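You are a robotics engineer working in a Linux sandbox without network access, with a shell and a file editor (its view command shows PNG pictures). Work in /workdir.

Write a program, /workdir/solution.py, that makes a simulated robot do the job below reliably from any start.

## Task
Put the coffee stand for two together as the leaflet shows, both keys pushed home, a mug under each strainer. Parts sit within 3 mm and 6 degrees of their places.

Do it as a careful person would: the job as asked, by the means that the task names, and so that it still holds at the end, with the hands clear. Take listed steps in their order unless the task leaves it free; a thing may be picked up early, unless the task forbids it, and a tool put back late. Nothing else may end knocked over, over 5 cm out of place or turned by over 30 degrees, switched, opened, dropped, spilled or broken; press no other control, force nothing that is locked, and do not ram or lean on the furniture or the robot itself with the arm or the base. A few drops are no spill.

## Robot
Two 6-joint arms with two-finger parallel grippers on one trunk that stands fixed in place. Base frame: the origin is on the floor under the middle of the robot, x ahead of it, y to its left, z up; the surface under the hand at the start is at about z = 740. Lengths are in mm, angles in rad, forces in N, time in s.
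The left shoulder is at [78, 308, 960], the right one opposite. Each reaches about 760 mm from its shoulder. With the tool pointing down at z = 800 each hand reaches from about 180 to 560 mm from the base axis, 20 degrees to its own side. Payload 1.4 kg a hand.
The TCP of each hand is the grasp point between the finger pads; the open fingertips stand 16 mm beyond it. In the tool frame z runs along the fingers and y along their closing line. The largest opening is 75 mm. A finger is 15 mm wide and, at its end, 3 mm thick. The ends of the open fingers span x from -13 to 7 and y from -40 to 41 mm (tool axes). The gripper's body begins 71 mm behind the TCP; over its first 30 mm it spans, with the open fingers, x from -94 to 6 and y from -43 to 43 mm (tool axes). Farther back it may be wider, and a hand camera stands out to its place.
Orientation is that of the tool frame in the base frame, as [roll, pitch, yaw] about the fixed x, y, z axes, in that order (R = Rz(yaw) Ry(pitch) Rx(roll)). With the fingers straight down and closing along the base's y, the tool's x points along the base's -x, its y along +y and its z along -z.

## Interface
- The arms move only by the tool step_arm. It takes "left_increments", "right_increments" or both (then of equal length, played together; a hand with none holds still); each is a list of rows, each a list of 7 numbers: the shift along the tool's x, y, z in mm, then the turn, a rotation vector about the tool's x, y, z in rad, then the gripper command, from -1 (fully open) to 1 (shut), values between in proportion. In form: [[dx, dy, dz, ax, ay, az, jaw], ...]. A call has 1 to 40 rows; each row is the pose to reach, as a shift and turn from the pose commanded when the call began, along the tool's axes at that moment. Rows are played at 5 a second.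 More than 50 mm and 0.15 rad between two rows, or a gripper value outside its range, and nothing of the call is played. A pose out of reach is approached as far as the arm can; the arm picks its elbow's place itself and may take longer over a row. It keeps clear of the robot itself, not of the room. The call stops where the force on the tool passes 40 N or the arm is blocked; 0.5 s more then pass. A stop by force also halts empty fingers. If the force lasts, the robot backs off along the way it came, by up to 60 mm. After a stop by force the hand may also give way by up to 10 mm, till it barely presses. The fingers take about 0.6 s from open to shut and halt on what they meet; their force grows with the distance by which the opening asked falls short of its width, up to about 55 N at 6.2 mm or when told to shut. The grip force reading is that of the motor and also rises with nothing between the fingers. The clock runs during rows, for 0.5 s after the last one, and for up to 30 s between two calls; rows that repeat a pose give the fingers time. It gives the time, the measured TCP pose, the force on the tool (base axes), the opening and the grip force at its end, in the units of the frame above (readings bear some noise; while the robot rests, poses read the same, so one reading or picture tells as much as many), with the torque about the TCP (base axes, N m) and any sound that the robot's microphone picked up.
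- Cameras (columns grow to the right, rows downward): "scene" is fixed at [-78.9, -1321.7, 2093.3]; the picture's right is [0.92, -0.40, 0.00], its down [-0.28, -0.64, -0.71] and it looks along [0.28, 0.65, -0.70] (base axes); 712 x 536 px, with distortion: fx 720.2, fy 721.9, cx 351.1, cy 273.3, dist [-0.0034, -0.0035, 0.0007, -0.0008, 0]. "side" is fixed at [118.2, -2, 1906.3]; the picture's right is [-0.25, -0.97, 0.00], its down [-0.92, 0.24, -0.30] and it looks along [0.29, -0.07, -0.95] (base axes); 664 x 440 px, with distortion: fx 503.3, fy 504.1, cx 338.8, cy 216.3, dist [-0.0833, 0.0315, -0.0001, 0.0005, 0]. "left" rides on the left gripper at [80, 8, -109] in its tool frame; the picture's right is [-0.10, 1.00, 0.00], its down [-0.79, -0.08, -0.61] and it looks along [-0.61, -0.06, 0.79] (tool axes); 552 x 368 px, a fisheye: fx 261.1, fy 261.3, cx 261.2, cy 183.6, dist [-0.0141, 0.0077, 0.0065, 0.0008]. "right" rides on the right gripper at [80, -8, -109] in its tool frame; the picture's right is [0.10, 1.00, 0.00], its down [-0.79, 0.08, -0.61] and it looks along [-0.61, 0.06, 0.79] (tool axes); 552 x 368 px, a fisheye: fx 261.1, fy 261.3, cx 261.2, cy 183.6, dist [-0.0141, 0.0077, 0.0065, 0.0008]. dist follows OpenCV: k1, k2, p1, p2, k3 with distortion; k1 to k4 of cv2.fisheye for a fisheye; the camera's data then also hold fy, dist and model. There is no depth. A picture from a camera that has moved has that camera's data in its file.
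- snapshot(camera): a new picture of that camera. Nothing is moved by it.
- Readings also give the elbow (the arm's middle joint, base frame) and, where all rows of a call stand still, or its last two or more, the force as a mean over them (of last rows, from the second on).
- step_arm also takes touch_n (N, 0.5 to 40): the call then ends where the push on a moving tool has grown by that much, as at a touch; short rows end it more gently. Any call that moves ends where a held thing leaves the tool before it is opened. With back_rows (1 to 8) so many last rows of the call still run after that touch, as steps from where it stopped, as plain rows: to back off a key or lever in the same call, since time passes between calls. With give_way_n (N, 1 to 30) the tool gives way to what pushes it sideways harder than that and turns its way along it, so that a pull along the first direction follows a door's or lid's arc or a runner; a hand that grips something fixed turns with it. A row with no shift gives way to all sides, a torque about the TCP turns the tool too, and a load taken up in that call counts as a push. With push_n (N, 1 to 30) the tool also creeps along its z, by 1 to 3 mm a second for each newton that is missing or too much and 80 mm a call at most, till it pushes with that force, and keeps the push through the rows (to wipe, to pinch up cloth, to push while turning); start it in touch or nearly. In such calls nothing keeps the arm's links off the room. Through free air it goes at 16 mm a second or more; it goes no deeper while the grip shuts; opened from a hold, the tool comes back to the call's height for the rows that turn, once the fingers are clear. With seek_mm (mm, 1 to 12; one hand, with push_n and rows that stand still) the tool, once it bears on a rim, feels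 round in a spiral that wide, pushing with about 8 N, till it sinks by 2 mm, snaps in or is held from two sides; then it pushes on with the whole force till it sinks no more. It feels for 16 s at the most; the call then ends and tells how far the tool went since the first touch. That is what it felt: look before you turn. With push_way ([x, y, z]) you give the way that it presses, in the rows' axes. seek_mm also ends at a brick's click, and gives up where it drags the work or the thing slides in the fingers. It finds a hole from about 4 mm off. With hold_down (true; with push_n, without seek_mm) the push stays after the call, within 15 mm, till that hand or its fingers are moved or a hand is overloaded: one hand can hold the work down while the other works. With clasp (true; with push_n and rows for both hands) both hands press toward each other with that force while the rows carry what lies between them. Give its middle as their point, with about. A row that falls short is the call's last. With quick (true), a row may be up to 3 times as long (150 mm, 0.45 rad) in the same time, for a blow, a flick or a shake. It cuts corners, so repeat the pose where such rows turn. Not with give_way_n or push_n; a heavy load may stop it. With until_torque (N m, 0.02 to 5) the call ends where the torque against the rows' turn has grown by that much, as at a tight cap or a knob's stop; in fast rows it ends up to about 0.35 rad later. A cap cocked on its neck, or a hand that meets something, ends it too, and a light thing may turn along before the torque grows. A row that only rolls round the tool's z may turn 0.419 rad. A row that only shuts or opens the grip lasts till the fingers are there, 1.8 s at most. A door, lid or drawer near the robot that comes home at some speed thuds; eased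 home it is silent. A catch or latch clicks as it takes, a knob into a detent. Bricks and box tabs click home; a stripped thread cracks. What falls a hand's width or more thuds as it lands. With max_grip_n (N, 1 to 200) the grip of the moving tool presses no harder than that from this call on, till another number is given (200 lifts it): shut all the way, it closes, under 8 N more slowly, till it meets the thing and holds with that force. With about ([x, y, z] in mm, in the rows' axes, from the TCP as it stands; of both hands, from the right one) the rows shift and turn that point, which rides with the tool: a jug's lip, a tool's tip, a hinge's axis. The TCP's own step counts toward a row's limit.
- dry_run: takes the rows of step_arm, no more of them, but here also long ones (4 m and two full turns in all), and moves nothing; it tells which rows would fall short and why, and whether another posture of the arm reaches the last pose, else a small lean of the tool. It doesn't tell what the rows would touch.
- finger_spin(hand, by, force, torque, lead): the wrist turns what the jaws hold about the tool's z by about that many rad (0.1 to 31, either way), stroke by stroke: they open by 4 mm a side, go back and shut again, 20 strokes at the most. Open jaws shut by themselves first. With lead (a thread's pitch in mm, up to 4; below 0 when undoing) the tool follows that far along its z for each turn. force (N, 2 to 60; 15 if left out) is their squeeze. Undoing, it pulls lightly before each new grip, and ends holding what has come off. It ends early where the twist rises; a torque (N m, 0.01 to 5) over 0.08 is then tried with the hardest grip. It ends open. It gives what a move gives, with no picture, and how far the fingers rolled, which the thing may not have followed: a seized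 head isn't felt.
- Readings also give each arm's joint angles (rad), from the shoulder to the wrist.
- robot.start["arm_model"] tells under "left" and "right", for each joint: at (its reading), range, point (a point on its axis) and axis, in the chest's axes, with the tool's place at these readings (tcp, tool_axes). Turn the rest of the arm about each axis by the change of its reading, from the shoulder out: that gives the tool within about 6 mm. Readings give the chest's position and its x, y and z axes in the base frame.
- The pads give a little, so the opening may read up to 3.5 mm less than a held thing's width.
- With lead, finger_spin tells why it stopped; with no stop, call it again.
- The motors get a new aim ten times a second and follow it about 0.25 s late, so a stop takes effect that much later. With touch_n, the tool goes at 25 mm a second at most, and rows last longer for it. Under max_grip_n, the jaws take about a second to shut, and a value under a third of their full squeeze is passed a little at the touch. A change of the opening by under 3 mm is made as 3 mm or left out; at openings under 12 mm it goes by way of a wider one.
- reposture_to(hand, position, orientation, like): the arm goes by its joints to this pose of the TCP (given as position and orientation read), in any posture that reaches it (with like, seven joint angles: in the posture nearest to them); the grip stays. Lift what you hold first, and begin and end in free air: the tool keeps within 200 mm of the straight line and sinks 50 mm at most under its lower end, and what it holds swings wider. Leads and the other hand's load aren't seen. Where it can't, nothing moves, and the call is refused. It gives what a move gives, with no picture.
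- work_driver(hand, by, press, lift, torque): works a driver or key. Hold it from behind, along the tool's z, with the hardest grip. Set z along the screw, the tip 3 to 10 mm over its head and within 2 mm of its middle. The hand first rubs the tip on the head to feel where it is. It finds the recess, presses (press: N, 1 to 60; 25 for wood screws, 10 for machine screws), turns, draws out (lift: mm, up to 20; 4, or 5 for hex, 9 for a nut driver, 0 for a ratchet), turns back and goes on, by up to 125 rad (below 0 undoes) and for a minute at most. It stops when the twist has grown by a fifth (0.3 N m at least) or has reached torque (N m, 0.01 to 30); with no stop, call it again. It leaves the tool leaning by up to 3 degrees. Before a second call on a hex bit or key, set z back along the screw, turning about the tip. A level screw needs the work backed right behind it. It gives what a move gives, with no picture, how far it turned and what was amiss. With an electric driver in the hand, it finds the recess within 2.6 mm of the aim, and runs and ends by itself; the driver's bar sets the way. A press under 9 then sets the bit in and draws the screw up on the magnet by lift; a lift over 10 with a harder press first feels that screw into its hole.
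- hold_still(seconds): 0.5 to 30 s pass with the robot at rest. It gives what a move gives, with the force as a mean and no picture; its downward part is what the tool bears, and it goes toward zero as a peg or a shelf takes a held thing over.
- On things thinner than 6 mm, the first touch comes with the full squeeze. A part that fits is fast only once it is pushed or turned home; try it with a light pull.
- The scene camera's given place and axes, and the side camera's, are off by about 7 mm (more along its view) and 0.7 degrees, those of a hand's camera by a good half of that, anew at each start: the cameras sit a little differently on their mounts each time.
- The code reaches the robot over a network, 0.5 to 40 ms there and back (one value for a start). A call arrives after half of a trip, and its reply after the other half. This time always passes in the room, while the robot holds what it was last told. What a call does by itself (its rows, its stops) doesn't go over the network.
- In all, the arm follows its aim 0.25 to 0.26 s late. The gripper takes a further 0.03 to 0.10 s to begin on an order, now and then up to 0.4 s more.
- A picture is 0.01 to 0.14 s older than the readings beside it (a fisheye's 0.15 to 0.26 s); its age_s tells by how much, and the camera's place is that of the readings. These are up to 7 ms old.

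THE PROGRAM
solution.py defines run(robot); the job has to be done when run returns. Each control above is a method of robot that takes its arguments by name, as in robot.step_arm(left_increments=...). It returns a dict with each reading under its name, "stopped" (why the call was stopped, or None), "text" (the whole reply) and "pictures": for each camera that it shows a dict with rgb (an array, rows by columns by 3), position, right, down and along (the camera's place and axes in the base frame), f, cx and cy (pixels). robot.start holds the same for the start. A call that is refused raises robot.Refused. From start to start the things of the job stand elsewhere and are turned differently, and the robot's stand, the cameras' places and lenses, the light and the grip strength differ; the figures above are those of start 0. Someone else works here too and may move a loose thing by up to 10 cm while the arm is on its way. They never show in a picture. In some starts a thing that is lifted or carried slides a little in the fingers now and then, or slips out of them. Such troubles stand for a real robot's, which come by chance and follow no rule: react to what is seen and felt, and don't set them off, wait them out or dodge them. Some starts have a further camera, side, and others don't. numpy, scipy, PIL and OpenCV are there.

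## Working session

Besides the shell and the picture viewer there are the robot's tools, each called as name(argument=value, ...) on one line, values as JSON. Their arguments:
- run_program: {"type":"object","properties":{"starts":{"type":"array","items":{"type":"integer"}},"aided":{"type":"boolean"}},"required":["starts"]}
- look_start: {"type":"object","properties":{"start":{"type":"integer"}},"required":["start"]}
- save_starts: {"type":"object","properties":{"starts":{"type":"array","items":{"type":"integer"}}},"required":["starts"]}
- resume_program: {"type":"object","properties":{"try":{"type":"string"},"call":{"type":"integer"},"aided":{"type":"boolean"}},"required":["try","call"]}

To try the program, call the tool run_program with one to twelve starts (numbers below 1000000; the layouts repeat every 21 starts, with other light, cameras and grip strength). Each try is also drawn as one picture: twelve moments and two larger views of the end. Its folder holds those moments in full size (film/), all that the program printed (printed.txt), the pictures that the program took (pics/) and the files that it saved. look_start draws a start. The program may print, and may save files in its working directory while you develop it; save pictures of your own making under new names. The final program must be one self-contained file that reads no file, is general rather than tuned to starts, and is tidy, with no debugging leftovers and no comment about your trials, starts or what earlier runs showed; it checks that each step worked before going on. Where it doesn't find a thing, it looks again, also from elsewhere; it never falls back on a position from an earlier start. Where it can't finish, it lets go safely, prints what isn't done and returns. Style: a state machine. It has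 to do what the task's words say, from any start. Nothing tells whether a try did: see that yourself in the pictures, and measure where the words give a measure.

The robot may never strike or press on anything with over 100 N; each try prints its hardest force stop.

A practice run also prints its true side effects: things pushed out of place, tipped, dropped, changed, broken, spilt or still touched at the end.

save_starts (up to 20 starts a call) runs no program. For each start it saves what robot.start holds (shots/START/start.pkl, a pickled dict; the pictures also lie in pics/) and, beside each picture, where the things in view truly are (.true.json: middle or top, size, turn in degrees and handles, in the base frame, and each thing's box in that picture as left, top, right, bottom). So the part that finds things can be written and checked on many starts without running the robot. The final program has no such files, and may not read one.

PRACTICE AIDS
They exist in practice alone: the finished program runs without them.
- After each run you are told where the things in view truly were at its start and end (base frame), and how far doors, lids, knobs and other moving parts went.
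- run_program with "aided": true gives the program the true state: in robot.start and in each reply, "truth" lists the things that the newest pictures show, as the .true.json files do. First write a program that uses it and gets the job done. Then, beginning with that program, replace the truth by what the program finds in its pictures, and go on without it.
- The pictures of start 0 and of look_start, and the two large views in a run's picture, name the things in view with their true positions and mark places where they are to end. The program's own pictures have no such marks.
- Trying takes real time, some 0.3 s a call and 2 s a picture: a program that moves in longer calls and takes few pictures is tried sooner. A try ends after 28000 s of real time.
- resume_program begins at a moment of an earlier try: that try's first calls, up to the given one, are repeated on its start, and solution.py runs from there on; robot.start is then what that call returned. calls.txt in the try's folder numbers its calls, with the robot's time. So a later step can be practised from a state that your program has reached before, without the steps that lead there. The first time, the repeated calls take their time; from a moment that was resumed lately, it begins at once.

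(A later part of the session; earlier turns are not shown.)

```bash
cd /workdir; cat src/e_world.py
```

```text
# ---------------------------------------------------------------------------------------------------- world

class Thing:
    """A part of the stand or a fixture. Its status: missing, fixed, loose, held or fitted."""

    def __init__(self, name, shape, belief):
        self.name, self.shape, self.kind, self.status = name, shape, KINDS.get(name), "missing"
        self.frame, self.confirmed, self.dropped, self.looks = Frame(belief, pose(), np.zeros(6)), False, False, 0
        self.evidence = 0  # how well pictures have borne out which way it is turned
        self.hints, self.decoys = [], []  # poses near which it may well be when it is missing, and where it wasn't
        self.leads, self.searches = [], 0  # its doubtful sightings, and the looks that were taken in search of it

    def put(self, status, local, sigmas, parent=None):
        self.status = status
        self.frame.put(local, sigmas, parent, self.shape.middle)

    @property
    def pose(self):
        return self.frame.pose

    @property
    def points(self):
        return carry(self.pose, self.shape.skin[:, :3])

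    @property
    def rests(self):
        return SAME if not self.kind else self.kind.landings if self.dropped else self.kind.rests

    @property
    def lookalikes(self):
        upsets = self.kind.upsets if self.dropped else ()
        return loft(*[self.kind.lookalikes @ upset for upset in (pose(), *upsets)])

    def lose(self, *hints):
        if self.status == "loose":
            self.decoys.append(self.pose)
        self.hints, self.leads, self.status = list(hints), [], "missing"


class Limb:
    """What is known of one arm: its linkage, its camera, its fingers and what they hold."""

    def __init__(self, belief, hand, reply):
        self.hand, self.held, self.grasp = hand, None, None
        self.linkage = Linkage(belief, hand, np.zeros(6))
        self.fingers = [Thing("finger", shape, belief) for shape in FINGERS]
        self.read(reply)
        mount = inverse(self.reading) @ camera_pose(reply["pictures"][hand])
        self.camera = Frame(belief, mount, spread((3.5, 2.5, 4.5), 0.4), self.linkage)

    def read(self, reply):
        axes = Rotation.from_euler("xyz", reply[self.hand + "_orientation"]).as_matrix()
        self.reading = pose(reply[self.hand + "_position"], axes)
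        self.gap = reply[self.hand + "_finger_gap"]
        self.force = np.array(reply[self.hand + "_contact_force"])
        self.linkage.moved_to(backward(self.hand, self.reading)[0])
        for side, finger in zip(SIDES, self.fingers):
            finger.put("fixed", shift(y=side * self.gap / 2), spread(0.15, 0.1), self.linkage)

    @property
    def pose(self):
        return self.linkage.pose

    def unload(self):
        self.held, self.linkage.load = None, (0.0, np.zeros(3))

    def hand_and_load(self):
        load = [place_balls(self.held.frame.local, self.held.shape.skin)] if self.held else []
        return loft(hand_balls(self.hand, self.gap), *load)

    def balls(self, tool=None, margin=0):
        """The arm as balls, where it is or with its tool at a pose, and with a margin round all but the fingers."""
        angles = self.linkage.true_angles if tool is None else self.linkage.reach(tool)[0]
        balls = place_balls(self.linkage.stance, arm_balls(self.hand, angles, hand_balls(self.hand, self.gap)))
        balls[len(FINGER_BALLS):, 3] += margin
        return balls


@dataclass
class Sighting:
    merit: float
    pose: np.ndarray
    sigmas: np.ndarray
    fit: Fit


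GOOD_FIT = 0.45
WITHIN_REACH = np.any([length(PLAN - waist[:2]) < 840 for waist in WAIST.values()], 0)
FIT_FLOOR = np.diag(spread(0.2, 0.15) ** 2)


class World:
    """The things and the arms as they are believed to be, and how pictures correct that."""

    def __init__(self, reply):
        self.belief = Belief()
        self.limbs = {hand: Limb(self.belief, hand, reply) for hand in HANDS}
        self.cameras = {hand: limb.camera for hand, limb in self.limbs.items()}
        for name, picture in reply["pictures"].items():
            if name not in HANDS:
                self.cameras[name] = Frame(self.belief, camera_pose(picture), spread((4, 4, 7), 0.5))
        self.table, self.used = np.zeros((2, *PLAN.shape[:2]), np.uint8)  # its top, and where the things came
        self.things, self.still = [], False

    def read(self, reply):
        self.still = False
        for limb in self.limbs.values():
            limb.read(reply)

    def add(self, name, shape):
        self.things.append(Thing(name, shape, self.belief))
        return self.things[-1]

    def present(self):
        return [thing for thing in self.things if thing.status != "missing"]

    def named(self, name):
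        return [thing for thing in self.things if thing.name == name]

    def missing(self):
        return [thing for thing in self.things if thing.status == "missing" and thing.shape is not LEAFLET]

    def doubtful(self):
        return [thing for thing in self.things if thing.status == "loose" and not thing.confirmed
                and thing.shape is not LEAFLET]

    def holder(self, part):
        return next((limb for limb in self.limbs.values() if limb.held is part), None)

    def add_fixtures(self):
        """Turns the base's frame to the back, and adds the rests that the board, crest and strainers came on."""
        (base,), (leaflet,), (crest,), strainers = map(self.named, ("base", "leaflet", "crest", "strainer"))
        if (base.pose[:3, 3] - [60, 0, 0]) @ base.pose[:3, Y] < 0:
            base.frame.rename(turn(Z, 180))
        if leaflet.status == "missing":
            leaflet.put("fixed", base.pose @ shift(y=270), spread((50, 25, 0), (0, 0, 8)))
        base.status = leaflet.status = "fixed"
        fill(self.used, loft(*[thing.points for thing in self.present()]), 1)
        self.add("battens", BATTENS).put("fixed", pose(), np.zeros(6), base.frame)
        first, second = (part.pose[:3, 3] for part in strainers)
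        rack = pose((first + second) / 2 - [0, 0, 27], rotation(Z, np.arctan2(*(second - first)[1::-1])))
        for name, shape, placed, parts in (("rack", RACK, rack, strainers), ("holder", HOLDER, crest.pose @ shift(z=-4), [crest])):
            fixture = self.add(name, shape)
            fixture.put("fixed", placed, spread((4, 4, 0.5), (0.2, 0.2, 1.5)))
            for part in parts:
                part.put("loose", inverse(placed) @ part.pose, spread((1.5, 1.5, 0.5), (1, 1, 3)), fixture.frame)

    def likely_spot(self, visited):
        """Where to look next for the missing things: at hints, then at leads and round the table in turn."""
        for found, other in itertools.permutations(self.named("strainer")):
            if found.status == "loose" and other.status == "missing" and not self.named("rack"):
                other.hints = list(found.pose @ shift(ENDS * 95))
        hints, leads = [], []
        for thing in self.missing():
            thing.searches += 1
            hints += [carry(hint, [thing.shape.middle])[0] for hint in thing.hints]
            leads += [(lead.merit, carry(lead.pose, [thing.shape.middle])[0]) for lead in thing.leads]
        leads = [spot for _, spot in sorted(leads, key=lambda lead: -lead[0])] * (len(visited) % 2)
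        fresh = [spot for spot in hints + leads
                 if (cdist([spot], visited) < 30).sum() <= (spot[Z] > TABLE + 60) + len(visited) // 14]
        middle = np.mean(hints[:1] or [thing.pose[:3, 3] for thing in self.present()] or [(400, 0, 0)], 0)
        table = PLAN[cv2.erode(self.table | (length(PLAN - (450, 0)) < 200), np.ones((12, 12))) > 0]
        table = np.c_[table, np.full(len(table), TABLE + 20)]
        promise = np.minimum(cdist(table, visited).min(1), 200) - 0.25 * length((table - middle)[:, :2])
        return fresh[0] if fresh else table[promise.argmax()]

    def hold(self, limb, part, grasp):
        """Notes that a hand has shut on a part, which lines that up with the pads."""
        if self.holder(part):
            self.holder(part).unload()
        astray = to_twist(inverse(limb.pose) @ part.pose @ grasp.tools)
        local = from_twist(astray * [1, 0, 1, 0, 1, 0]) @ inverse(grasp.tools)
        limb.held, limb.grasp, limb.linkage.load = part, grasp, (part.kind.mass, carry(local, [part.shape.middle])[0])
        part.put("held", local, spread(0.5, 0.8 if part.kind.snug else 1.5), limb.linkage)

    def loosen(self, part, share=1.0):
        """Allows for a part's having slid or turned between the pads, which leave flat faces little room to tilt."""
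        tilt = 0.6 if part.kind.snug else 2
        part.frame.shake(share * spread((3, 0.7, 3), (tilt, 5, tilt)), inverse(part.frame.local)[:3, 3])

    def in_plain_sight(self, view, thing):
        """Whether most of a thing's outline should show in a view."""
        relative = inverse(view.frame.pose) @ thing.pose
        outline = thing.shape.edges[facing(thing.shape.edges, relative)[0]]
        shown = visible_edges(view, thing.shape, relative, self.blockers(view.frame)(thing), 0.05)
        return facing(shown, relative)[0].sum() > 0.5 * len(outline)

    def judge(self, view, thing, fit):
        """Confirms a loose thing that fits from near by. One that doesn't fit is doubted, and then given up."""
        close = view.fisheye and apart(thing.pose, view.frame.pose)[0] < 330 + thing.shape.radius
        if fit.quality < GOOD_FIT:
            if (close or not view.fisheye) and thing.kind and self.in_plain_sight(view, thing):
                if close or not thing.confirmed:
                    thing.lose(thing.pose)
                thing.confirmed, thing.looks = False, 0
        elif close and not thing.confirmed and fit.points > 20:
            worth = merit(view, thing.shape, thing.pose, fit, self.blockers(view.frame)(thing), 1)
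            rival = self.spot(view, thing) if thing.dropped else None
            if rival and rival.merit > worth + 0.04:
                self.adopt(view, thing, rival)
            elif worth < (0.25 if fit.quality < 0.66 else 0.06) and thing.shape is not LEAFLET:
                thing.lose()
            else:
                if thing.kind:
                    self.turn_right(view, thing)
                thing.confirmed = not thing.kind or thing.evidence > 10

    def lift(self, part):
        """How far a part has to rise to be clear of what it rests on or in."""
        raised = part.status == "loose" and part.name == "board" and part.pose[Z, 3] > TABLE + 100
        return 55 if raised else {"strainer": 84, "crest": 30}.get(part.name, 24)

    def stops(self, part):
        """Where a part can be put down for a while: a strainer or the crest in its rest, others on the table.

        One that was dropped may also be laid down there in any way in which it might have landed.
        """
        others = [thing for thing in self.present() if thing is not part and thing.status != "held"]
        own, rests = SAME[:0], part.kind.landings[len(part.kind.rests):] if part.dropped else SAME[:0]
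        if part.name == "strainer":
            own = flat(self.named("rack")[0].pose @ shift(ENDS * 47.5, 0, 27)[:, None] @ ALL_ROUND)
            scene = Scene([thing for thing in others if thing.name != "rack"])
            own = own[scene.clearance(place_balls(own, part.shape.skin)).min(1) > 4]
        elif part.name == "crest":
            own = self.named("holder")[0].pose @ shift(z=4) @ BOTH_WAYS
        else:
            rests = loft(part.kind.rests[[0] * (1 + len(rests) // 2)], rests)
        if not len(rests):
            return own
        free = self.table & cv2.dilate(self.used, np.ones((35, 35)))
        for corners in [carry(thing.pose, thing.shape.corners) for thing in others] + TRUNK.solids:
            fill(free, corners, 0)
        room = cv2.distanceTransform(free, cv2.DIST_L2, 5) * CELL
        near = np.min([length(PLAN - waist[:2]) for waist in WAIST.values()], 0) < 540
        spots = RANDOM.permutation(PLAN[(room > 40) & near])[:8000]
        rests = shift(*-carry(rests, [part.shape.middle])[:, 0, :2].T) @ rests
        stops = shift(*spots.T, TABLE) @ turn(Z, RANDOM.uniform(0, 360, len(spots))) @ RANDOM.choice(rests, len(spots))
        rows, columns = cells(carry(stops, part.shape.skin[::3, :3])).T
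        return loft(own, stops[room[rows, columns].min(0) > 28][:260 + 140 * part.dropped])

    def blockers(self, camera):
        """Everything that can hide something from a camera frame, as a function of the thing that is looked at."""
        solids, balls, extra = self.present(), [], [(TRUNK, pose())]
        for limb in self.limbs.values():
            if camera is limb.camera:
                solids += limb.fingers
                extra.append((PALM, limb.pose))
                balls.append(limb.balls()[-14:-3])
            else:
                balls.append(limb.balls() + [0, 0, 0, 3])
        placed = {thing: (thing.shape, thing.pose) for thing in solids}
        return lambda target: Blockers([item for thing, item in placed.items() if thing is not target] + extra,
                                       loft(*balls))

    def relative(self, view, thing):
        """A thing's pose in the camera's frame, and how a twist of it there depends on the belief."""
        placed = thing.pose
        rows = adjoint(inverse(placed)) @ (thing.frame.jacobian() - view.frame.jacobian())
        return inverse(view.frame.pose) @ placed, rows

    def observe(self, view, things):
        """Fits these things to a picture and learns from it. Gives the fits of those that should show."""
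        before = self.belief.mean.copy(), self.belief.covariance.copy()
        for _ in range(3):
            blockers, camera = self.blockers(view.frame), inverse(view.frame.pose)
            shown = {thing: visible_edges(view, thing.shape, camera @ thing.pose, blockers(thing), 3)
                     for thing in things}
            shown = {thing: edges for thing, edges in sorted(shown.items(), key=lambda item: -len(item[1]))
                     if len(edges) >= 12}
            resting = {thing: edges for thing, edges in shown.items() if thing.status != "held"}
            guessed = self.align(view, resting)
            blockers = self.blockers(view.frame)
            fits = {thing: self.measure(view, thing, blockers(thing)) for thing in shown}
            agreeing = sum(fits[thing].points for thing in resting if fits[thing].quality > GOOD_FIT)
            if not guessed or agreeing > 0.5 * sum(map(len, resting.values())):
                return fits
            self.belief.mean, self.belief.covariance = (values.copy() for values in before)
        blockers = self.blockers(view.frame)
        return {thing: self.measure(view, thing, blockers(thing)) for thing in shown if thing not in resting}

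    def align(self, view, shown):
        """Where the camera's pose is still rough, matches all things at once. Tells whether it did."""
        if not shown:
            return False
        anchor = min(shown, key=lambda thing: np.trace(self.belief.about(self.relative(view, thing)[1])[:3, :3]))
        relative, rows = self.relative(view, anchor)
        edges = Edges.joined([edges.moved(inverse(anchor.pose) @ thing.pose) for thing, edges in shown.items()])
        rates, covariance = pixel_rates(view, edges.points, relative).reshape(-1, 6), self.belief.about(rows)
        normal = rates.T @ rates / len(edges)
        if np.trace(normal @ covariance) < 4 ** 2:
            return False
        self.belief.learn(rows, normal, normal @ search(view, edges, relative, covariance), FIT_FLOOR)
        return True

    def measure(self, view, thing, blockers):
        relative, rows = self.relative(view, thing)
        covariance = self.belief.about(rows) + FIT_FLOOR
        edges = visible_edges(view, thing.shape, relative, blockers, 3)
        fit = fit_edges(view, thing.shape, relative, covariance, blockers, search(view, edges, relative, covariance))
        if fit.quality > GOOD_FIT and len(edges) > 3:
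            self.belief.learn(rows, fit.information, fit.pull, roughness(edges.points, inverse(relative)[:3, 3]))
        return fit

    def map_table(self, view):
        """Adds what the view shows of the table's top, within the arms' reach, to the plan of it."""
        wood = (view.from_above(view.likeness["table"], TABLE) > 0.45) & WITHIN_REACH
        wood = cv2.morphologyEx(np.uint8(wood), cv2.MORPH_OPEN, np.ones((9, 9))) | self.table
        if wood.any():
            patches = cv2.connectedComponents(wood)[1]
            wood = np.uint8(patches == np.bincount(patches[wood > 0]).argmax())
            self.table = cv2.fillConvexPoly(wood, cv2.convexHull(cv2.findNonZero(wood)), 1)

    def unexplained(self, view, sought):
        """The pixels that no known thing accounts for. What was dropped may also lie on the base."""
        mask = np.ones(view.rgb.shape[:2], np.uint8)
        known = [thing for thing in self.present() if thing is not sought and not (sought.dropped and thing.shape is BASE)]
        solids = [carry(thing.pose, corners) for thing in known for corners in thing.shape.solids[:thing.shape.clear]]
        for limb in self.limbs.values():
            if view.frame is limb.camera:
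                solids += [carry(finger.pose, corners) for finger in limb.fingers for corners in finger.shape.solids]
            else:
                solids += [row[:3] + (row[3] + 10) * np.r_[np.eye(3), -np.eye(3)] for row in limb.balls()]
        for corners in solids + TRUNK.solids * (not view.fisheye):
            pixels = view.pixels(carry(inverse(view.frame.pose), corners))
            if view.shows(pixels).any():
                cv2.fillConvexPoly(mask, cv2.convexHull(pixels.round().astype(np.int32)), 0)
        return mask

    def spot(self, view, thing):
        """The best sighting in a picture of a thing that is taken for missing, or None if it has too little merit."""
        shape, blockers, mask = thing.shape, self.blockers(view.frame)(thing), self.unexplained(view, thing)
        likeness, sightings = view.likeness[shape.colour] * mask, []
        poses = resting(shape, thing.rests, view, likeness, self.table)
        scores = showing(view, shape, poses, likeness, 5)
        play = spread((5, 5, 5), (1, 1, 6)) if thing.name == "board" else spread((5, 5, 0.4), (0.2, 0.2, 6))
        guesses = [(placed, play, 1) for placed in distinct(shape, poses, scores, 8, 100)]
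        if thing.dropped and view.fisheye and guesses:
            seeds = distinct(shape, poses, scores, 24, 40)
            guesses += [(placed, spread(4, 6), 0.9) for placed in leaning(shape, seeds, view, likeness)]
        decoys = [decoy for other in self.named(thing.name) for decoy in other.decoys if not view.fisheye]
        for placed, play, share in guesses:
            placed, fit = settle(view, shape, placed, play, blockers)
            averted = shape is LEAFLET and placed[:2, Y] @ placed[:2, 3] < 0
            if fit.quality > GOOD_FIT and not averted and all(apart(decoy, placed)[0] > 25 for decoy in decoys):
                share *= max(0.8 * thing.dropped, grounding(view, shape, placed, blockers))
                sigmas = play * [12, 12, 1, 1, 1, 1] + thing.dropped * spread((0, 0, 3), (3, 3, 0))
                sightings.append(Sighting(share * merit(view, shape, placed, fit, blockers, mask), placed, sigmas, fit))
        for hint in thing.hints if view.fisheye else ():
            placed, fit = settle(view, shape, hint, spread((7, 7, 3), (4, 4, 8)), blockers)
            if fit.quality > GOOD_FIT and fit.points > 30 and not self.taken(thing, placed):
                worth = 0.8 * merit(view, shape, placed, fit, blockers, 1)
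                sightings.append(Sighting(worth, placed, spread((9, 9, 3), 4), fit))
        best = max(sightings, key=lambda sighting: sighting.merit, default=None)
        if best and best.merit > max(0.25, 0.42 - 0.008 * thing.searches):
            return best
        thing.leads += [best] if best and best.merit > 0.15 else []
        return None

    def adopt(self, view, thing, sighting):
        """Takes a thing to lie as it was sighted, until further looks confirm that or not."""
        thing.put("loose", sighting.pose, sighting.sigmas)
        self.belief.learn(self.relative(view, thing)[1], sighting.fit.information, np.zeros(6), FIT_FLOOR)
        thing.confirmed, thing.looks, thing.evidence = False, 0, 0

    def taken(self, thing, placed):
        """Whether another thing of the same kind is known to be at a pose."""
        return any(other.name == thing.name and other is not thing and apart(other.pose, placed)[0] < 15
                   for other in self.present())

    def turn_right(self, view, thing, trust=0):
        """Turns a thing to that one of its lookalike poses which the pictures bear out best."""
        blockers, turns = self.blockers(view.frame)(thing), thing.lookalikes
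        support, edge_map = np.zeros(len(turns)), view.edge_map(3) - view.clutter
        for index, placed in enumerate(inverse(view.frame.pose) @ thing.pose @ turns):
            edges = visible_edges(view, thing.shape, placed, blockers, 0.3)
            pixels, normals, steps = view.project(edges, placed)
            support[index] = steps @ view.pick(edge_map, view.direction(normals), pixels)
        trust += thing.evidence if thing.status == "held" else min(thing.evidence, 25)
        best = support.argmax() if support.max() > support[0] + trust else 0
        if apart(turns[best], pose())[1] > 7:
            frame, thing.evidence = thing.frame, 0
            thing.put(thing.status, frame.local @ turns[best], spread((3, 3, 1), (0.5, 0.5, 4)), frame.parent)
            self.measure(view, thing, blockers)
        thing.evidence += max(0, support[best] - support[apart(turns[best], turns)[1] > 20].max(initial=-np.inf))


def roughness(points, eye):
    """The covariance that a fit of these edge points has at best. A small thing's distance and turn show poorly."""
    middle, scatter = points.mean(0), np.cov(points.T) + np.eye(3)
    depth = 0.4 * (middle - eye) / np.sqrt(np.trace(scatter))
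    floor, change = FIT_FLOOR.copy(), adjoint(pose(middle))
    floor[:3, :3] += np.outer(depth, depth)
    floor[3:, 3:] += 0.3 ** 2 * np.linalg.inv(np.trace(scatter) * np.eye(3) - scatter)
    return change @ floor @ change.T


def settle(view, shape, placed, sigmas, blockers):
    """Fits a shape near a pose, without learning from it."""
    relative, covariance = inverse(view.frame.pose) @ placed, pivoted(placed, shape.middle, sigmas)
    start = search(view, visible_edges(view, shape, relative, blockers, 3), relative, covariance)
    fit = fit_edges(view, shape, relative, covariance, blockers, start)
    return placed @ from_twist(fit.twist), fit


def merit(view, shape, placed, fit, blockers, unexplained):
    """How strongly a view bears out a fitted shape, by its edges and its colour."""
    camera, points = view.frame.pose, carry(placed, shape.body)
    pixels = view.pixels(carry(inverse(camera), points))
    seen = view.shows(pixels) & ~blockers.hide(camera[:3, 3], points)
    if not seen.any():
        return 0
    colour = view.pick((view.likeness[shape.colour] * unexplained)[None], 0, pixels[seen]).mean()
    return np.sqrt(seen.mean()) * fit.quality * min(1, colour / (0.35 if shape is MUG else 0.6))


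def grounding(view, shape, placed, blockers):
    """How much of the table's colour shows round a shape's outline."""
    relative = inverse(view.frame.pose) @ placed
    edges = visible_edges(view, shape, relative, blockers, 3)
    outline, normals, _ = view.project(edges[facing(edges, relative)[0]], relative)
    ground = view.likeness["table"] + view.likeness["teak"] * (shape is STRAINER)
    return min(1, 0.2 + view.pick(ground[None], 0, outline + 5 * normals).mean() / 0.35) if len(outline) else 0
```

```bash
cd /workdir; cat src/f_parts.py src/h_arm.py
```

```text
# ---------------------------------------------------------------------------------------------------- parts

@dataclass
class Grasps:
    """Poses of the tool in a part's frame. Each has the width that it holds, the opening to come with, a cost,
    and for each of the EXITS whether the open hand gets clear of the part that way."""
    tools: np.ndarray
    widths: np.ndarray
    openings: np.ndarray
    costs: np.ndarray
    exits: np.ndarray

    def __getitem__(self, chosen):
        return Grasps(*(values[chosen] for values in vars(self).values()))

    def __add__(self, other):
        return Grasps(*map(np.concatenate, zip(vars(self).values(), vars(other).values())))

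    def __len__(self):
        return len(self.tools)


EXITS = np.array([rotation(Y, np.radians(angle))[:, Z] * -way for way in (58, 38) for angle in (0, 35, 70, -35)])


def pinches(frames, width, opening, cost=0.0, depths=(0,), tilts=np.arange(0, 360, 5)):
    """Grasps that close along the y axes of some frames, from all round, with their middles so far along the pads."""
    tilt, roll, depth = grid(tilts, (0, 180), depths)
    tools = flat(flat(frames)[:, None] @ (turn(Y, tilt) @ turn(Z, roll) @ shift(1.5, 0, -depth)))
    costs = np.add.outer(np.broadcast_to(cost, len(flat(frames))), 0.06 * (depth - min(depths))).ravel()
    ones = np.ones(len(tools))
    return Grasps(tools, width * ones, opening * ones, costs, np.ones((len(tools), len(EXITS)), bool))


def keeping_off(shape, least, grasps):
    """Those grasps in which the shut hand leaves a shape at least so much room."""
    balls = place_balls(grasps.tools, hand_balls("left", grasps.widths))
    return grasps[(shape.distance(balls[..., :3]) - balls[..., 3]).min(1) > least]


def board_pinches(height, depths, cost):
    """Grasps of the top board: between its holes, at its ends, and beside its holes."""
    return (pinches(shift(z=height) @ CROSSWISE, 40, 60, cost, depths)
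            + pinches(shift(ENDS * 125.5, 0, height) @ CROSSWISE, 65, 75, cost + 1.5, depths)
            + pinches(shift(*grid(ENDS * CUP_X, ENDS * 46, [height])), 18, 42, cost + 1.5, depths))


@dataclass(eq=False)
class Kind:
    """A kind of part."""
    name: str
    shape: Shape
    mass: float              # in kg
    rests: np.ndarray        # how it may lie over the table's top; the usual way comes first
    twins: np.ndarray        # the turns that leave it the same
    lookalikes: np.ndarray   # the turns that leave it nearly the same
    entry: tuple             # where it sets out for its seat, in its own frame
    engagement: float        # how far it still has to go when it meets the seat's rim
    candidates: Grasps
    snug: bool = False       # whether its seat guides it
    host: str = "base"       # the part that its seat goes by
    short: float = 0         # how far from home the fingers have to leave it
    allowance: float = 3     # how far from its place it may be measured
    falls: tuple = ()        # stacks of turns with which it may land when it is dropped
    upsets: tuple = ()       # the turns that are then hard to tell from one another

    @cached_property
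    def landings(self):
        """How it may lie over the table's top after a drop."""
        turns = np.concatenate([SAME[:0], *map(flat, self.falls)])
        return loft(self.rests, shift(z=-carry(turns, self.shape.corners)[..., Z].min(1)) @ turns)

    @cached_property
    def grasps(self):
        return self.free(self.candidates)

    def free(self, candidates):
        """Those grasps whose open hand can come in clear of the part."""
        def clear(grasps, offset, least):
            balls = place_balls(grasps.tools @ pose(offset), hand_balls("left", grasps.openings))
            room = self.shape.distance(balls[..., :3]) - balls[..., 3]
            return (room.min(1) > least) & (room[:, len(FINGER_BALLS):].min(1) > 8)

        kept = []
        for some in np.array_split(np.arange(len(candidates)), len(candidates) // 500 + 1):
            grasps = candidates[some]
            grasps = grasps[clear(grasps, (0, 0, 0), 1.8)]
            for index, way in enumerate(EXITS):
                for share, least in ((1, 10), (0.2, 1.8), (0.5, 1.8)):
                    left = np.flatnonzero(grasps.exits[:, index])
                    grasps.exits[left, index] = clear(grasps[left], share * way, least)
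            kept.append(grasps[grasps.exits.any(1)])
        return sum(kept[1:], kept[0])

    def slanted(self, count):
        """Random grasps of narrow places that meet them at a slant. A light part turns into line as the fingers shut."""
        grasps = self.candidates[RANDOM.choice(np.flatnonzero(self.candidates.widths < 23), count)]
        steps = RANDOM.uniform(-1, 1, (count, 6)) * spread((3, 0, 3), (36, 5, 36))
        slants = np.degrees(length(steps[:, 3:]))
        return replace(grasps, tools=grasps.tools @ shift(z=12) @ from_twist(steps) @ shift(z=-12.5),
                       openings=grasps.widths + 16 + 0.4 * slants, costs=grasps.costs + 1 + slants / 8)


ALL_ROUND = turn(Z, np.arange(0, 360, 15))
BOTH_WAYS = turn(Z, [0, 180])
CROSSWISE = turn(Z, 90)
FROM_ABOVE = np.arange(120, 241, 5)
POST_HOLDS = np.arange(40, 190, 24)
GRIP_HOLDS = shift(0, [-60, -72], 83.3)[:, None] @ turn(Y, np.arange(0, 180, 10)) @ CROSSWISE
ENDS = np.array(SIDES)
SAME = pose()[None]
ANY_WAY = turn(Z, np.arange(0, 360, 5))
OVER = turn(X, 180)
KINDS = {kind.name: kind for kind in (
    Kind("dish", DISH, 0.06, rests=SAME, twins=ALL_ROUND, lookalikes=SAME, entry=(0, 0, 22), engagement=5,
         candidates=pinches(shift(z=14) @ ALL_ROUND[:12], 70, 75, 0, (8, 12))
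         + pinches(ALL_ROUND @ shift(0, 33, 13), 4, 26, 1.5, (10,), FROM_ABOVE)
         + pinches(ALL_ROUND @ shift(0, 33, 14.3), 4, 24, 2.5, (13,), FROM_ABOVE)
         + pinches(shift(z=5) @ ALL_ROUND[:12], 69, 75, 3, (8,), np.arange(-40, 41, 10)),
         falls=(OVER,), upsets=(shift(z=16) @ OVER,)),
    Kind("mug", MUG, 0.08, rests=SAME, twins=SAME, lookalikes=ANY_WAY, entry=(0, 0, 30), engagement=12,
         candidates=keeping_off(Shape("blue", MUG_HANDLE), 4,
                                pinches(shift(z=[38, 50])[:, None] @ ALL_ROUND[:12], 56, 74)
                                + pinches(shift(z=38) @ ALL_ROUND[:12], 56, 74, 1.5, (9,), np.arange(0, 360, 10))
                                + pinches(ALL_ROUND @ shift(0, 26.5, 56), 4, 26, 1.5, (6,), FROM_ABOVE)
                                + pinches(ALL_ROUND[::2] @ shift(26, 0, 31) @ turn(X, 90), 62, 75, 4, (0,), np.arange(230, 311, 10))),
         allowance=2.3, falls=(turn(Y, 90) @ turn(Z, [-58, 58, 100, -100, 180]), OVER), upsets=(shift(z=62) @ OVER,)),
    Kind("post", POST, 0.12, rests=shift(z=9) @ turn(Y, [-90]), twins=BOTH_WAYS,
         lookalikes=shift(z=[0, 215, 234]) @ turn(X, [0, 180, 180]), entry=(0, 0, 36), engagement=20,
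         candidates=pinches(shift(z=POST_HOLDS), 50, 68, np.abs(POST_HOLDS - 112) / 120, (10, 13))
         + pinches(shift(z=POST_HOLDS) @ CROSSWISE, 18, 45, np.abs(POST_HOLDS - 112) / 120),
         snug=True, falls=(turn(X, 90),)),
    Kind("board", BOARD, 0.18, rests=shift(z=[0, 12]), twins=SAME, lookalikes=BOTH_WAYS, entry=(0, 0, 55), engagement=39,
         candidates=board_pinches(7, (4, 8, 13), 0) + board_pinches(9.5, (13,), 1.2), snug=True),
    Kind("key", KEY, 0.01, rests=SAME, twins=SAME, lookalikes=BOTH_WAYS, entry=(-27, 0, 0), engagement=13,
         candidates=pinches(shift([-16, -20], 0, 12), 18, 36, [0, 0.2], (6, 10))
         + pinches(shift(-16, 0, 12) @ turn(Z, [-42, 42]), 24, 42, 1.5, (6, 10))
         + pinches(shift(-15, 0, 15) @ turn(Z, [-56, -30, 30, 56]), 24, 40, 2.5, (11,), FROM_ABOVE)
         + pinches(shift(z=5) @ CROSSWISE, 48, 66, 2, (12, 14))
         + pinches(shift(-16, 0, 10) @ turn(X, 90), 20, 38, 2, (8, 11))
         + keeping_off(KEY, -1, pinches(shift(4, 0, 7), 8, 28, 0.7, (10, 13))),
         snug=True, host="post", short=17, allowance=1.8, falls=(turn(X, [90, 180, 270]), turn(Y, -90)),
         upsets=tuple(shift(z=10) @ turn(X, [90, 180, 270]) @ shift(z=-10))),
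    Kind("crest", CREST, 0.02, rests=shift(z=[4]), twins=BOTH_WAYS, lookalikes=SAME, entry=(0, 0, 25), engagement=12,
         candidates=pinches(shift([0, -20, 20, -32, 32], 0, [54, 48, 48, 34, 34]), 8, 30, [0, 0.2, 0.2, 0.5, 0.5], (0, 7))
         + pinches(shift(z=32) @ turn(X, 90), 64, 75, 3, (12.5, 14)),
         snug=True, host="board", falls=(turn(X, 90),)),
    Kind("strainer", STRAINER, 0.03, rests=shift(z=[27]), twins=SAME, lookalikes=ANY_WAY, entry=(0, 0, 82), engagement=40,
         candidates=keeping_off(STRAINER, -1, pinches(GRIP_HOLDS, 14, 36, 0, (6,), np.arange(0, 360, 10))
                                + pinches(GRIP_HOLDS[1], 14, 36, 2, (12.5,), np.arange(0, 360, 10))
                                + pinches(shift(z=36) @ ALL_ROUND[:12:2], 57, 75, 5, (6,), np.arange(-100, 101, 10))),
         host="board", allowance=2.5, falls=(turn(Y, 69) @ turn(Z, [28, 152]), turn(X, 189.5))))}

# In the frame of a key's seat: pinches of its head against the tenon. They lean, so that the inner fingertip is
# over the blade and the outer one low on the head. They begin wide open and farther out, so that the inner finger
# stays by the tenon while the outer one pushes.
PINCH_LINE = shift(6, 0, 22.5) @ turn(Y, -9)
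KEY_PINCHES = pinches(PINCH_LINE @ shift(-15) @ CROSSWISE, 30.7, 46, 0, (13,), np.arange(100, 261, 10))
KEY_PINCHES.costs += 2 * (1 + KEY_PINCHES.tools[:, Z, Z])
KEY_REACHES = replace(KEY_PINCHES, tools=pose(-17.5 * PINCH_LINE[:3, X]) @ KEY_PINCHES.tools,
                      openings=np.full(len(KEY_PINCHES), 75.0))

# The leaflet's steps: each part's seat in the frame of the base, whose y axis points to the back.
FOOT, SHELF = 13.0, 222.0
STEPS = (
    ("dish", shift(ENDS * CUP_X, 0, 28)),
    ("mug", shift(ENDS * CUP_X, 0, 32.5) @ turn(Z, -90)),
    ("post", shift(ENDS * POST_X, 0, FOOT)),
    ("board", shift(z=[SHELF - 14])),
    ("key", BOTH_WAYS @ shift(-POST_X, 0, SHELF)),
    ("crest", shift(0, [CREST_Y], SHELF - 12)),
    ("strainer", shift(ENDS * CUP_X, 0, SHELF - 70)))


# --------------------------------------------------------------------------------------------------- motion

LIGHT_GRIP, FULL_GRIP = 3, 200


class Trouble(Exception):
    """A step didn't work out."""


def between(start, end, shares):
    step = to_twist(inverse(start) @ end)
    return start @ from_twist(np.multiply.outer(shares, step))


class Arm:
    """Moves one arm. Its joints are soft, so fine moves are corrected by the readings as they go."""

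    def __init__(self, robot, world, hand):
        self.robot, self.world, self.hand, self.limb = robot, world, hand, world.limbs[hand]
        self.aim, self.gap, self.goal = self.limb.reading, self.limb.gap, None

    def send(self, aims, gaps=None, **options):
        """Commands these poses, and openings with them, in a row each if they allow. Tells whether all were played."""
        starts = np.concatenate([self.aim[None], aims[:-1]])
        distance, angle = apart(starts, aims)
        counts = np.maximum(distance / 48, angle / 8).astype(int) + 1
        aims = np.concatenate([between(*leg, np.arange(1, count + 1) / count) for *leg, count in zip(starts, aims, counts)])
        gaps = np.repeat(np.broadcast_to(self.gap if gaps is None else gaps, counts.shape), counts)
        rows = np.c_[to_twist(inverse(self.aim) @ aims), np.clip(1 - gaps / 37.5, -1, 1)]
        reply = self.robot.step_arm(**{self.hand + "_increments": rows.tolist()}, **options)
        self.world.read(reply)
        played = not reply["stopped"] and "as far as the arm can" not in reply["text"]
        self.aim, self.gap, self.goal = aims[-1] if played else self.limb.reading, gaps[-1], None
        return played

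    def play(self, aims):
        played = self.send(aims)
        if self.limb.held and not self.grips():
            raise Trouble(f"the {self.limb.held.name} has left the fingers")
        if not played:
            raise Trouble(f"the {self.hand} arm was stopped")

    def grips(self):
        return self.limb.gap > self.limb.grasp.widths / 2 - 1

    def rest(self):
        self.play(self.aim[None])

    def set_gap(self, gap):
        if abs(self.gap - gap) > 1.5:
            self.send(np.repeat([self.aim], 3, 0), gap, max_grip_n=FULL_GRIP)

    def close_during(self, step, gap):
        """Narrows the opening while the tool makes a step."""
        shares = np.arange(1, 15) / 14
        self.send(between(self.aim, self.aim @ step, shares), self.gap + shares * (gap - self.gap), max_grip_n=LIGHT_GRIP)

    def pinch(self, width):
        """Shuts the fingers, no harder than it takes to get them to a width, and eases off. Gives the least gap."""
        for force in (LIGHT_GRIP, 12, FULL_GRIP):
            self.send(np.repeat([self.aim], 4, 0), 0, max_grip_n=force)
            if self.limb.gap < width:
                break
        least = self.limb.gap
        self.ease_open(12)
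        return least

    def ease_open(self, by):
        """Opens the fingers bit by bit, so that nothing springs back."""
        gaps = np.repeat(self.limb.gap + np.arange(-3, by, 3.2), 3).clip(0, 75)
        self.send(np.repeat([self.aim], len(gaps), 0), gaps)

    def first_in_reach(self, *goals):
        return next((goal for goal in goals if self.limb.linkage.reach(goal)[1] > 0.03), goals[-1])

    def travel(self, goal, scene):
        """Takes the tool through free space to a pose; the closer the quarters, the slower."""
        linkage = self.limb.linkage
        angles, room = linkage.reach(goal)
        tries = ((22, np.inf), (18, 200), (12, 100), (8, 100)) if room > 0 else ()
        found = next(filter(None, (route(self.limb, scene, angles, *terms) for terms in tries)), None)
        if not found:
            raise Trouble(f"the {self.hand} arm has no free way")
        path, clearance = loft(linkage.true_angles, found[0]), found[1]
        tools = forward(self.hand, path)[0]
        distance, angle = apart(tools[:-1], tools[1:])
        effort = np.r_[0, np.cumsum(np.maximum(distance / 42, angle / 6.2) / (clearance / 24).clip(0.3, 1))]
        marks = np.linspace(0, effort[-1], int(effort[-1]) + 2)[1:]
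        aims = np.array([linkage.reading_at(angles) for angles in np.stack([np.interp(marks, effort, q) for q in path.T], 1)])
        aims = np.concatenate([between(self.aim, self.limb.reading, [0.5]), aims])
        for some in np.array_split(aims, len(aims) // 21 + 1):
            self.play(some)

    def require_near(self, goal, distance):
        """Fine moves aren't checked against the things round the arm, so they have to be small."""
        if (apart(self.limb.pose, goal) > np.array((distance, 24))).any():
            raise Trouble(f"the {self.hand} hand isn't lined up with its work")

    def nudge(self, goal, rows=1, gain=0.7):
        """Commands the step from the last goal to a new one near by, and a share of what the tool still lacked."""
        linkage, reading = self.limb.linkage, self.limb.reading
        self.require_near(goal, 70)
        start = reading if self.goal is None else between(self.goal, reading, gain)
        target = linkage.reading_at(linkage.reach(goal)[0])
        angles = backward(self.hand, self.aim @ inverse(start) @ target)[0]
        aim = forward(self.hand, angles.clip(LOWEST + 0.005, HIGHEST - 0.005))[0]
        distance, angle = apart(self.aim, aim)
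        rows = int(max(rows, distance / 15 + 1, angle / 4 + 1))
        self.play(between(self.aim, aim, np.arange(1, rows + 1) / rows))
        self.goal = target

    def settle(self, goal, within, point=(0, 0, 0), way=np.zeros(3)):
        """Corrects the tool's pose until a point that rides with it is within so many mm, or more along a way."""
        for _ in range(5):
            error = carry(self.limb.pose, [point])[0] - carry(goal, [point])[0]
            if length(error - 0.7 * way * (error @ way)) < within and apart(self.limb.pose, goal)[1] < 0.7 * within:
                break
            self.nudge(goal, 2)

    def glide(self, goal, stride=12):
        """Goes straight to a pose in short steps."""
        start = self.limb.pose
        self.require_near(goal, 140)
        count = int(apart(start, goal)[0] / stride) + 1
        for step in between(start, goal, np.arange(1, count + 1) / count):
            self.nudge(step)

    def rock(self, way, point, degrees):
        """Turns the tool about a line along a way through a point, and takes it round a small circle across that."""
        hinge, first = pose(carry(self.limb.reading, [point])[0]), unit(np.cross(way, RANDOM.normal(size=3)))
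        turned = hinge @ from_twist(np.r_[0, 0, 0, way * np.radians(degrees)]) @ inverse(hinge) @ self.aim
        circle = np.array([first, np.cross(way, first), -first, np.cross(first, way), first, 0 * way])
        self.play(pose(2.5 * circle) @ turned)

    def press(self, goal, way, point, gates=(), guided=-np.inf, end=-5, lead=11, rocking=0):
        """Creeps along a direction through a pose until something holds the tool back, and then eases off.

        Before each gate, a distance from the pose, it waits for a point that rides with the tool to come into line.
        The command runs ahead of the tool by the lead at most. Over the last guided mm the work leads the tool
        sideways, and a push from above may be firmer; held up before that, the tool rocks to and fro by ever more
        steps of so many degrees. With an end of 0, it barely touches down. Gives how far the point stopped short.
        """
        def lack():
            return carry(goal, [point])[0] - carry(self.limb.pose, [point])[0]

        def advance(stride):
            moved = max(0, least - lack() @ way)
            return least - moved, max(0, ahead + stride - 2.5 * moved)

        def most_ahead():
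            return 18 if least < guided and way @ DOWN > 0.5 else 4 if least < 3 and not end else lead

        ahead, touching, least, waits = 0, self.aim, lack() @ way, 0
        turns = [rocking * steps for steps in (-4, 3, -2, 1, 0) if rocking]
        while ahead < most_ahead() and least > end:
            if least < guided:
                goal = pose(way * (lack() @ way)) @ between(self.limb.pose, pose(-way * (lack() @ way)) @ goal, 0.7)
            short, stride = lack() @ way, 3.5
            if any(-1 < short - gate < 5 for gate in gates):
                stride = 2 * (waits > 6 or ahead > 4 or length(lack() - short * way) < 0.7)
            waits = (waits + (not stride)) * (stride < 3)
            if self.goal is not None:
                self.goal = pose(way * ((self.limb.reading - self.goal)[:3, 3] @ way)) @ self.goal
            self.nudge(pose(way * (stride - short)) @ goal, gain=0.5)
            least, ahead = advance(stride)
            while turns and ahead >= lead and least > guided:
                self.rock(way, point, turns.pop())
                least, ahead = advance(0) if least - lack() @ way > 1 else (least, ahead)
                goal = pose(way * (lack() @ way)) @ self.limb.pose
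            if ahead < 4.2:
                touching = self.aim
        self.play(between(self.aim, touching, [0.5, 1]))
        return least
```

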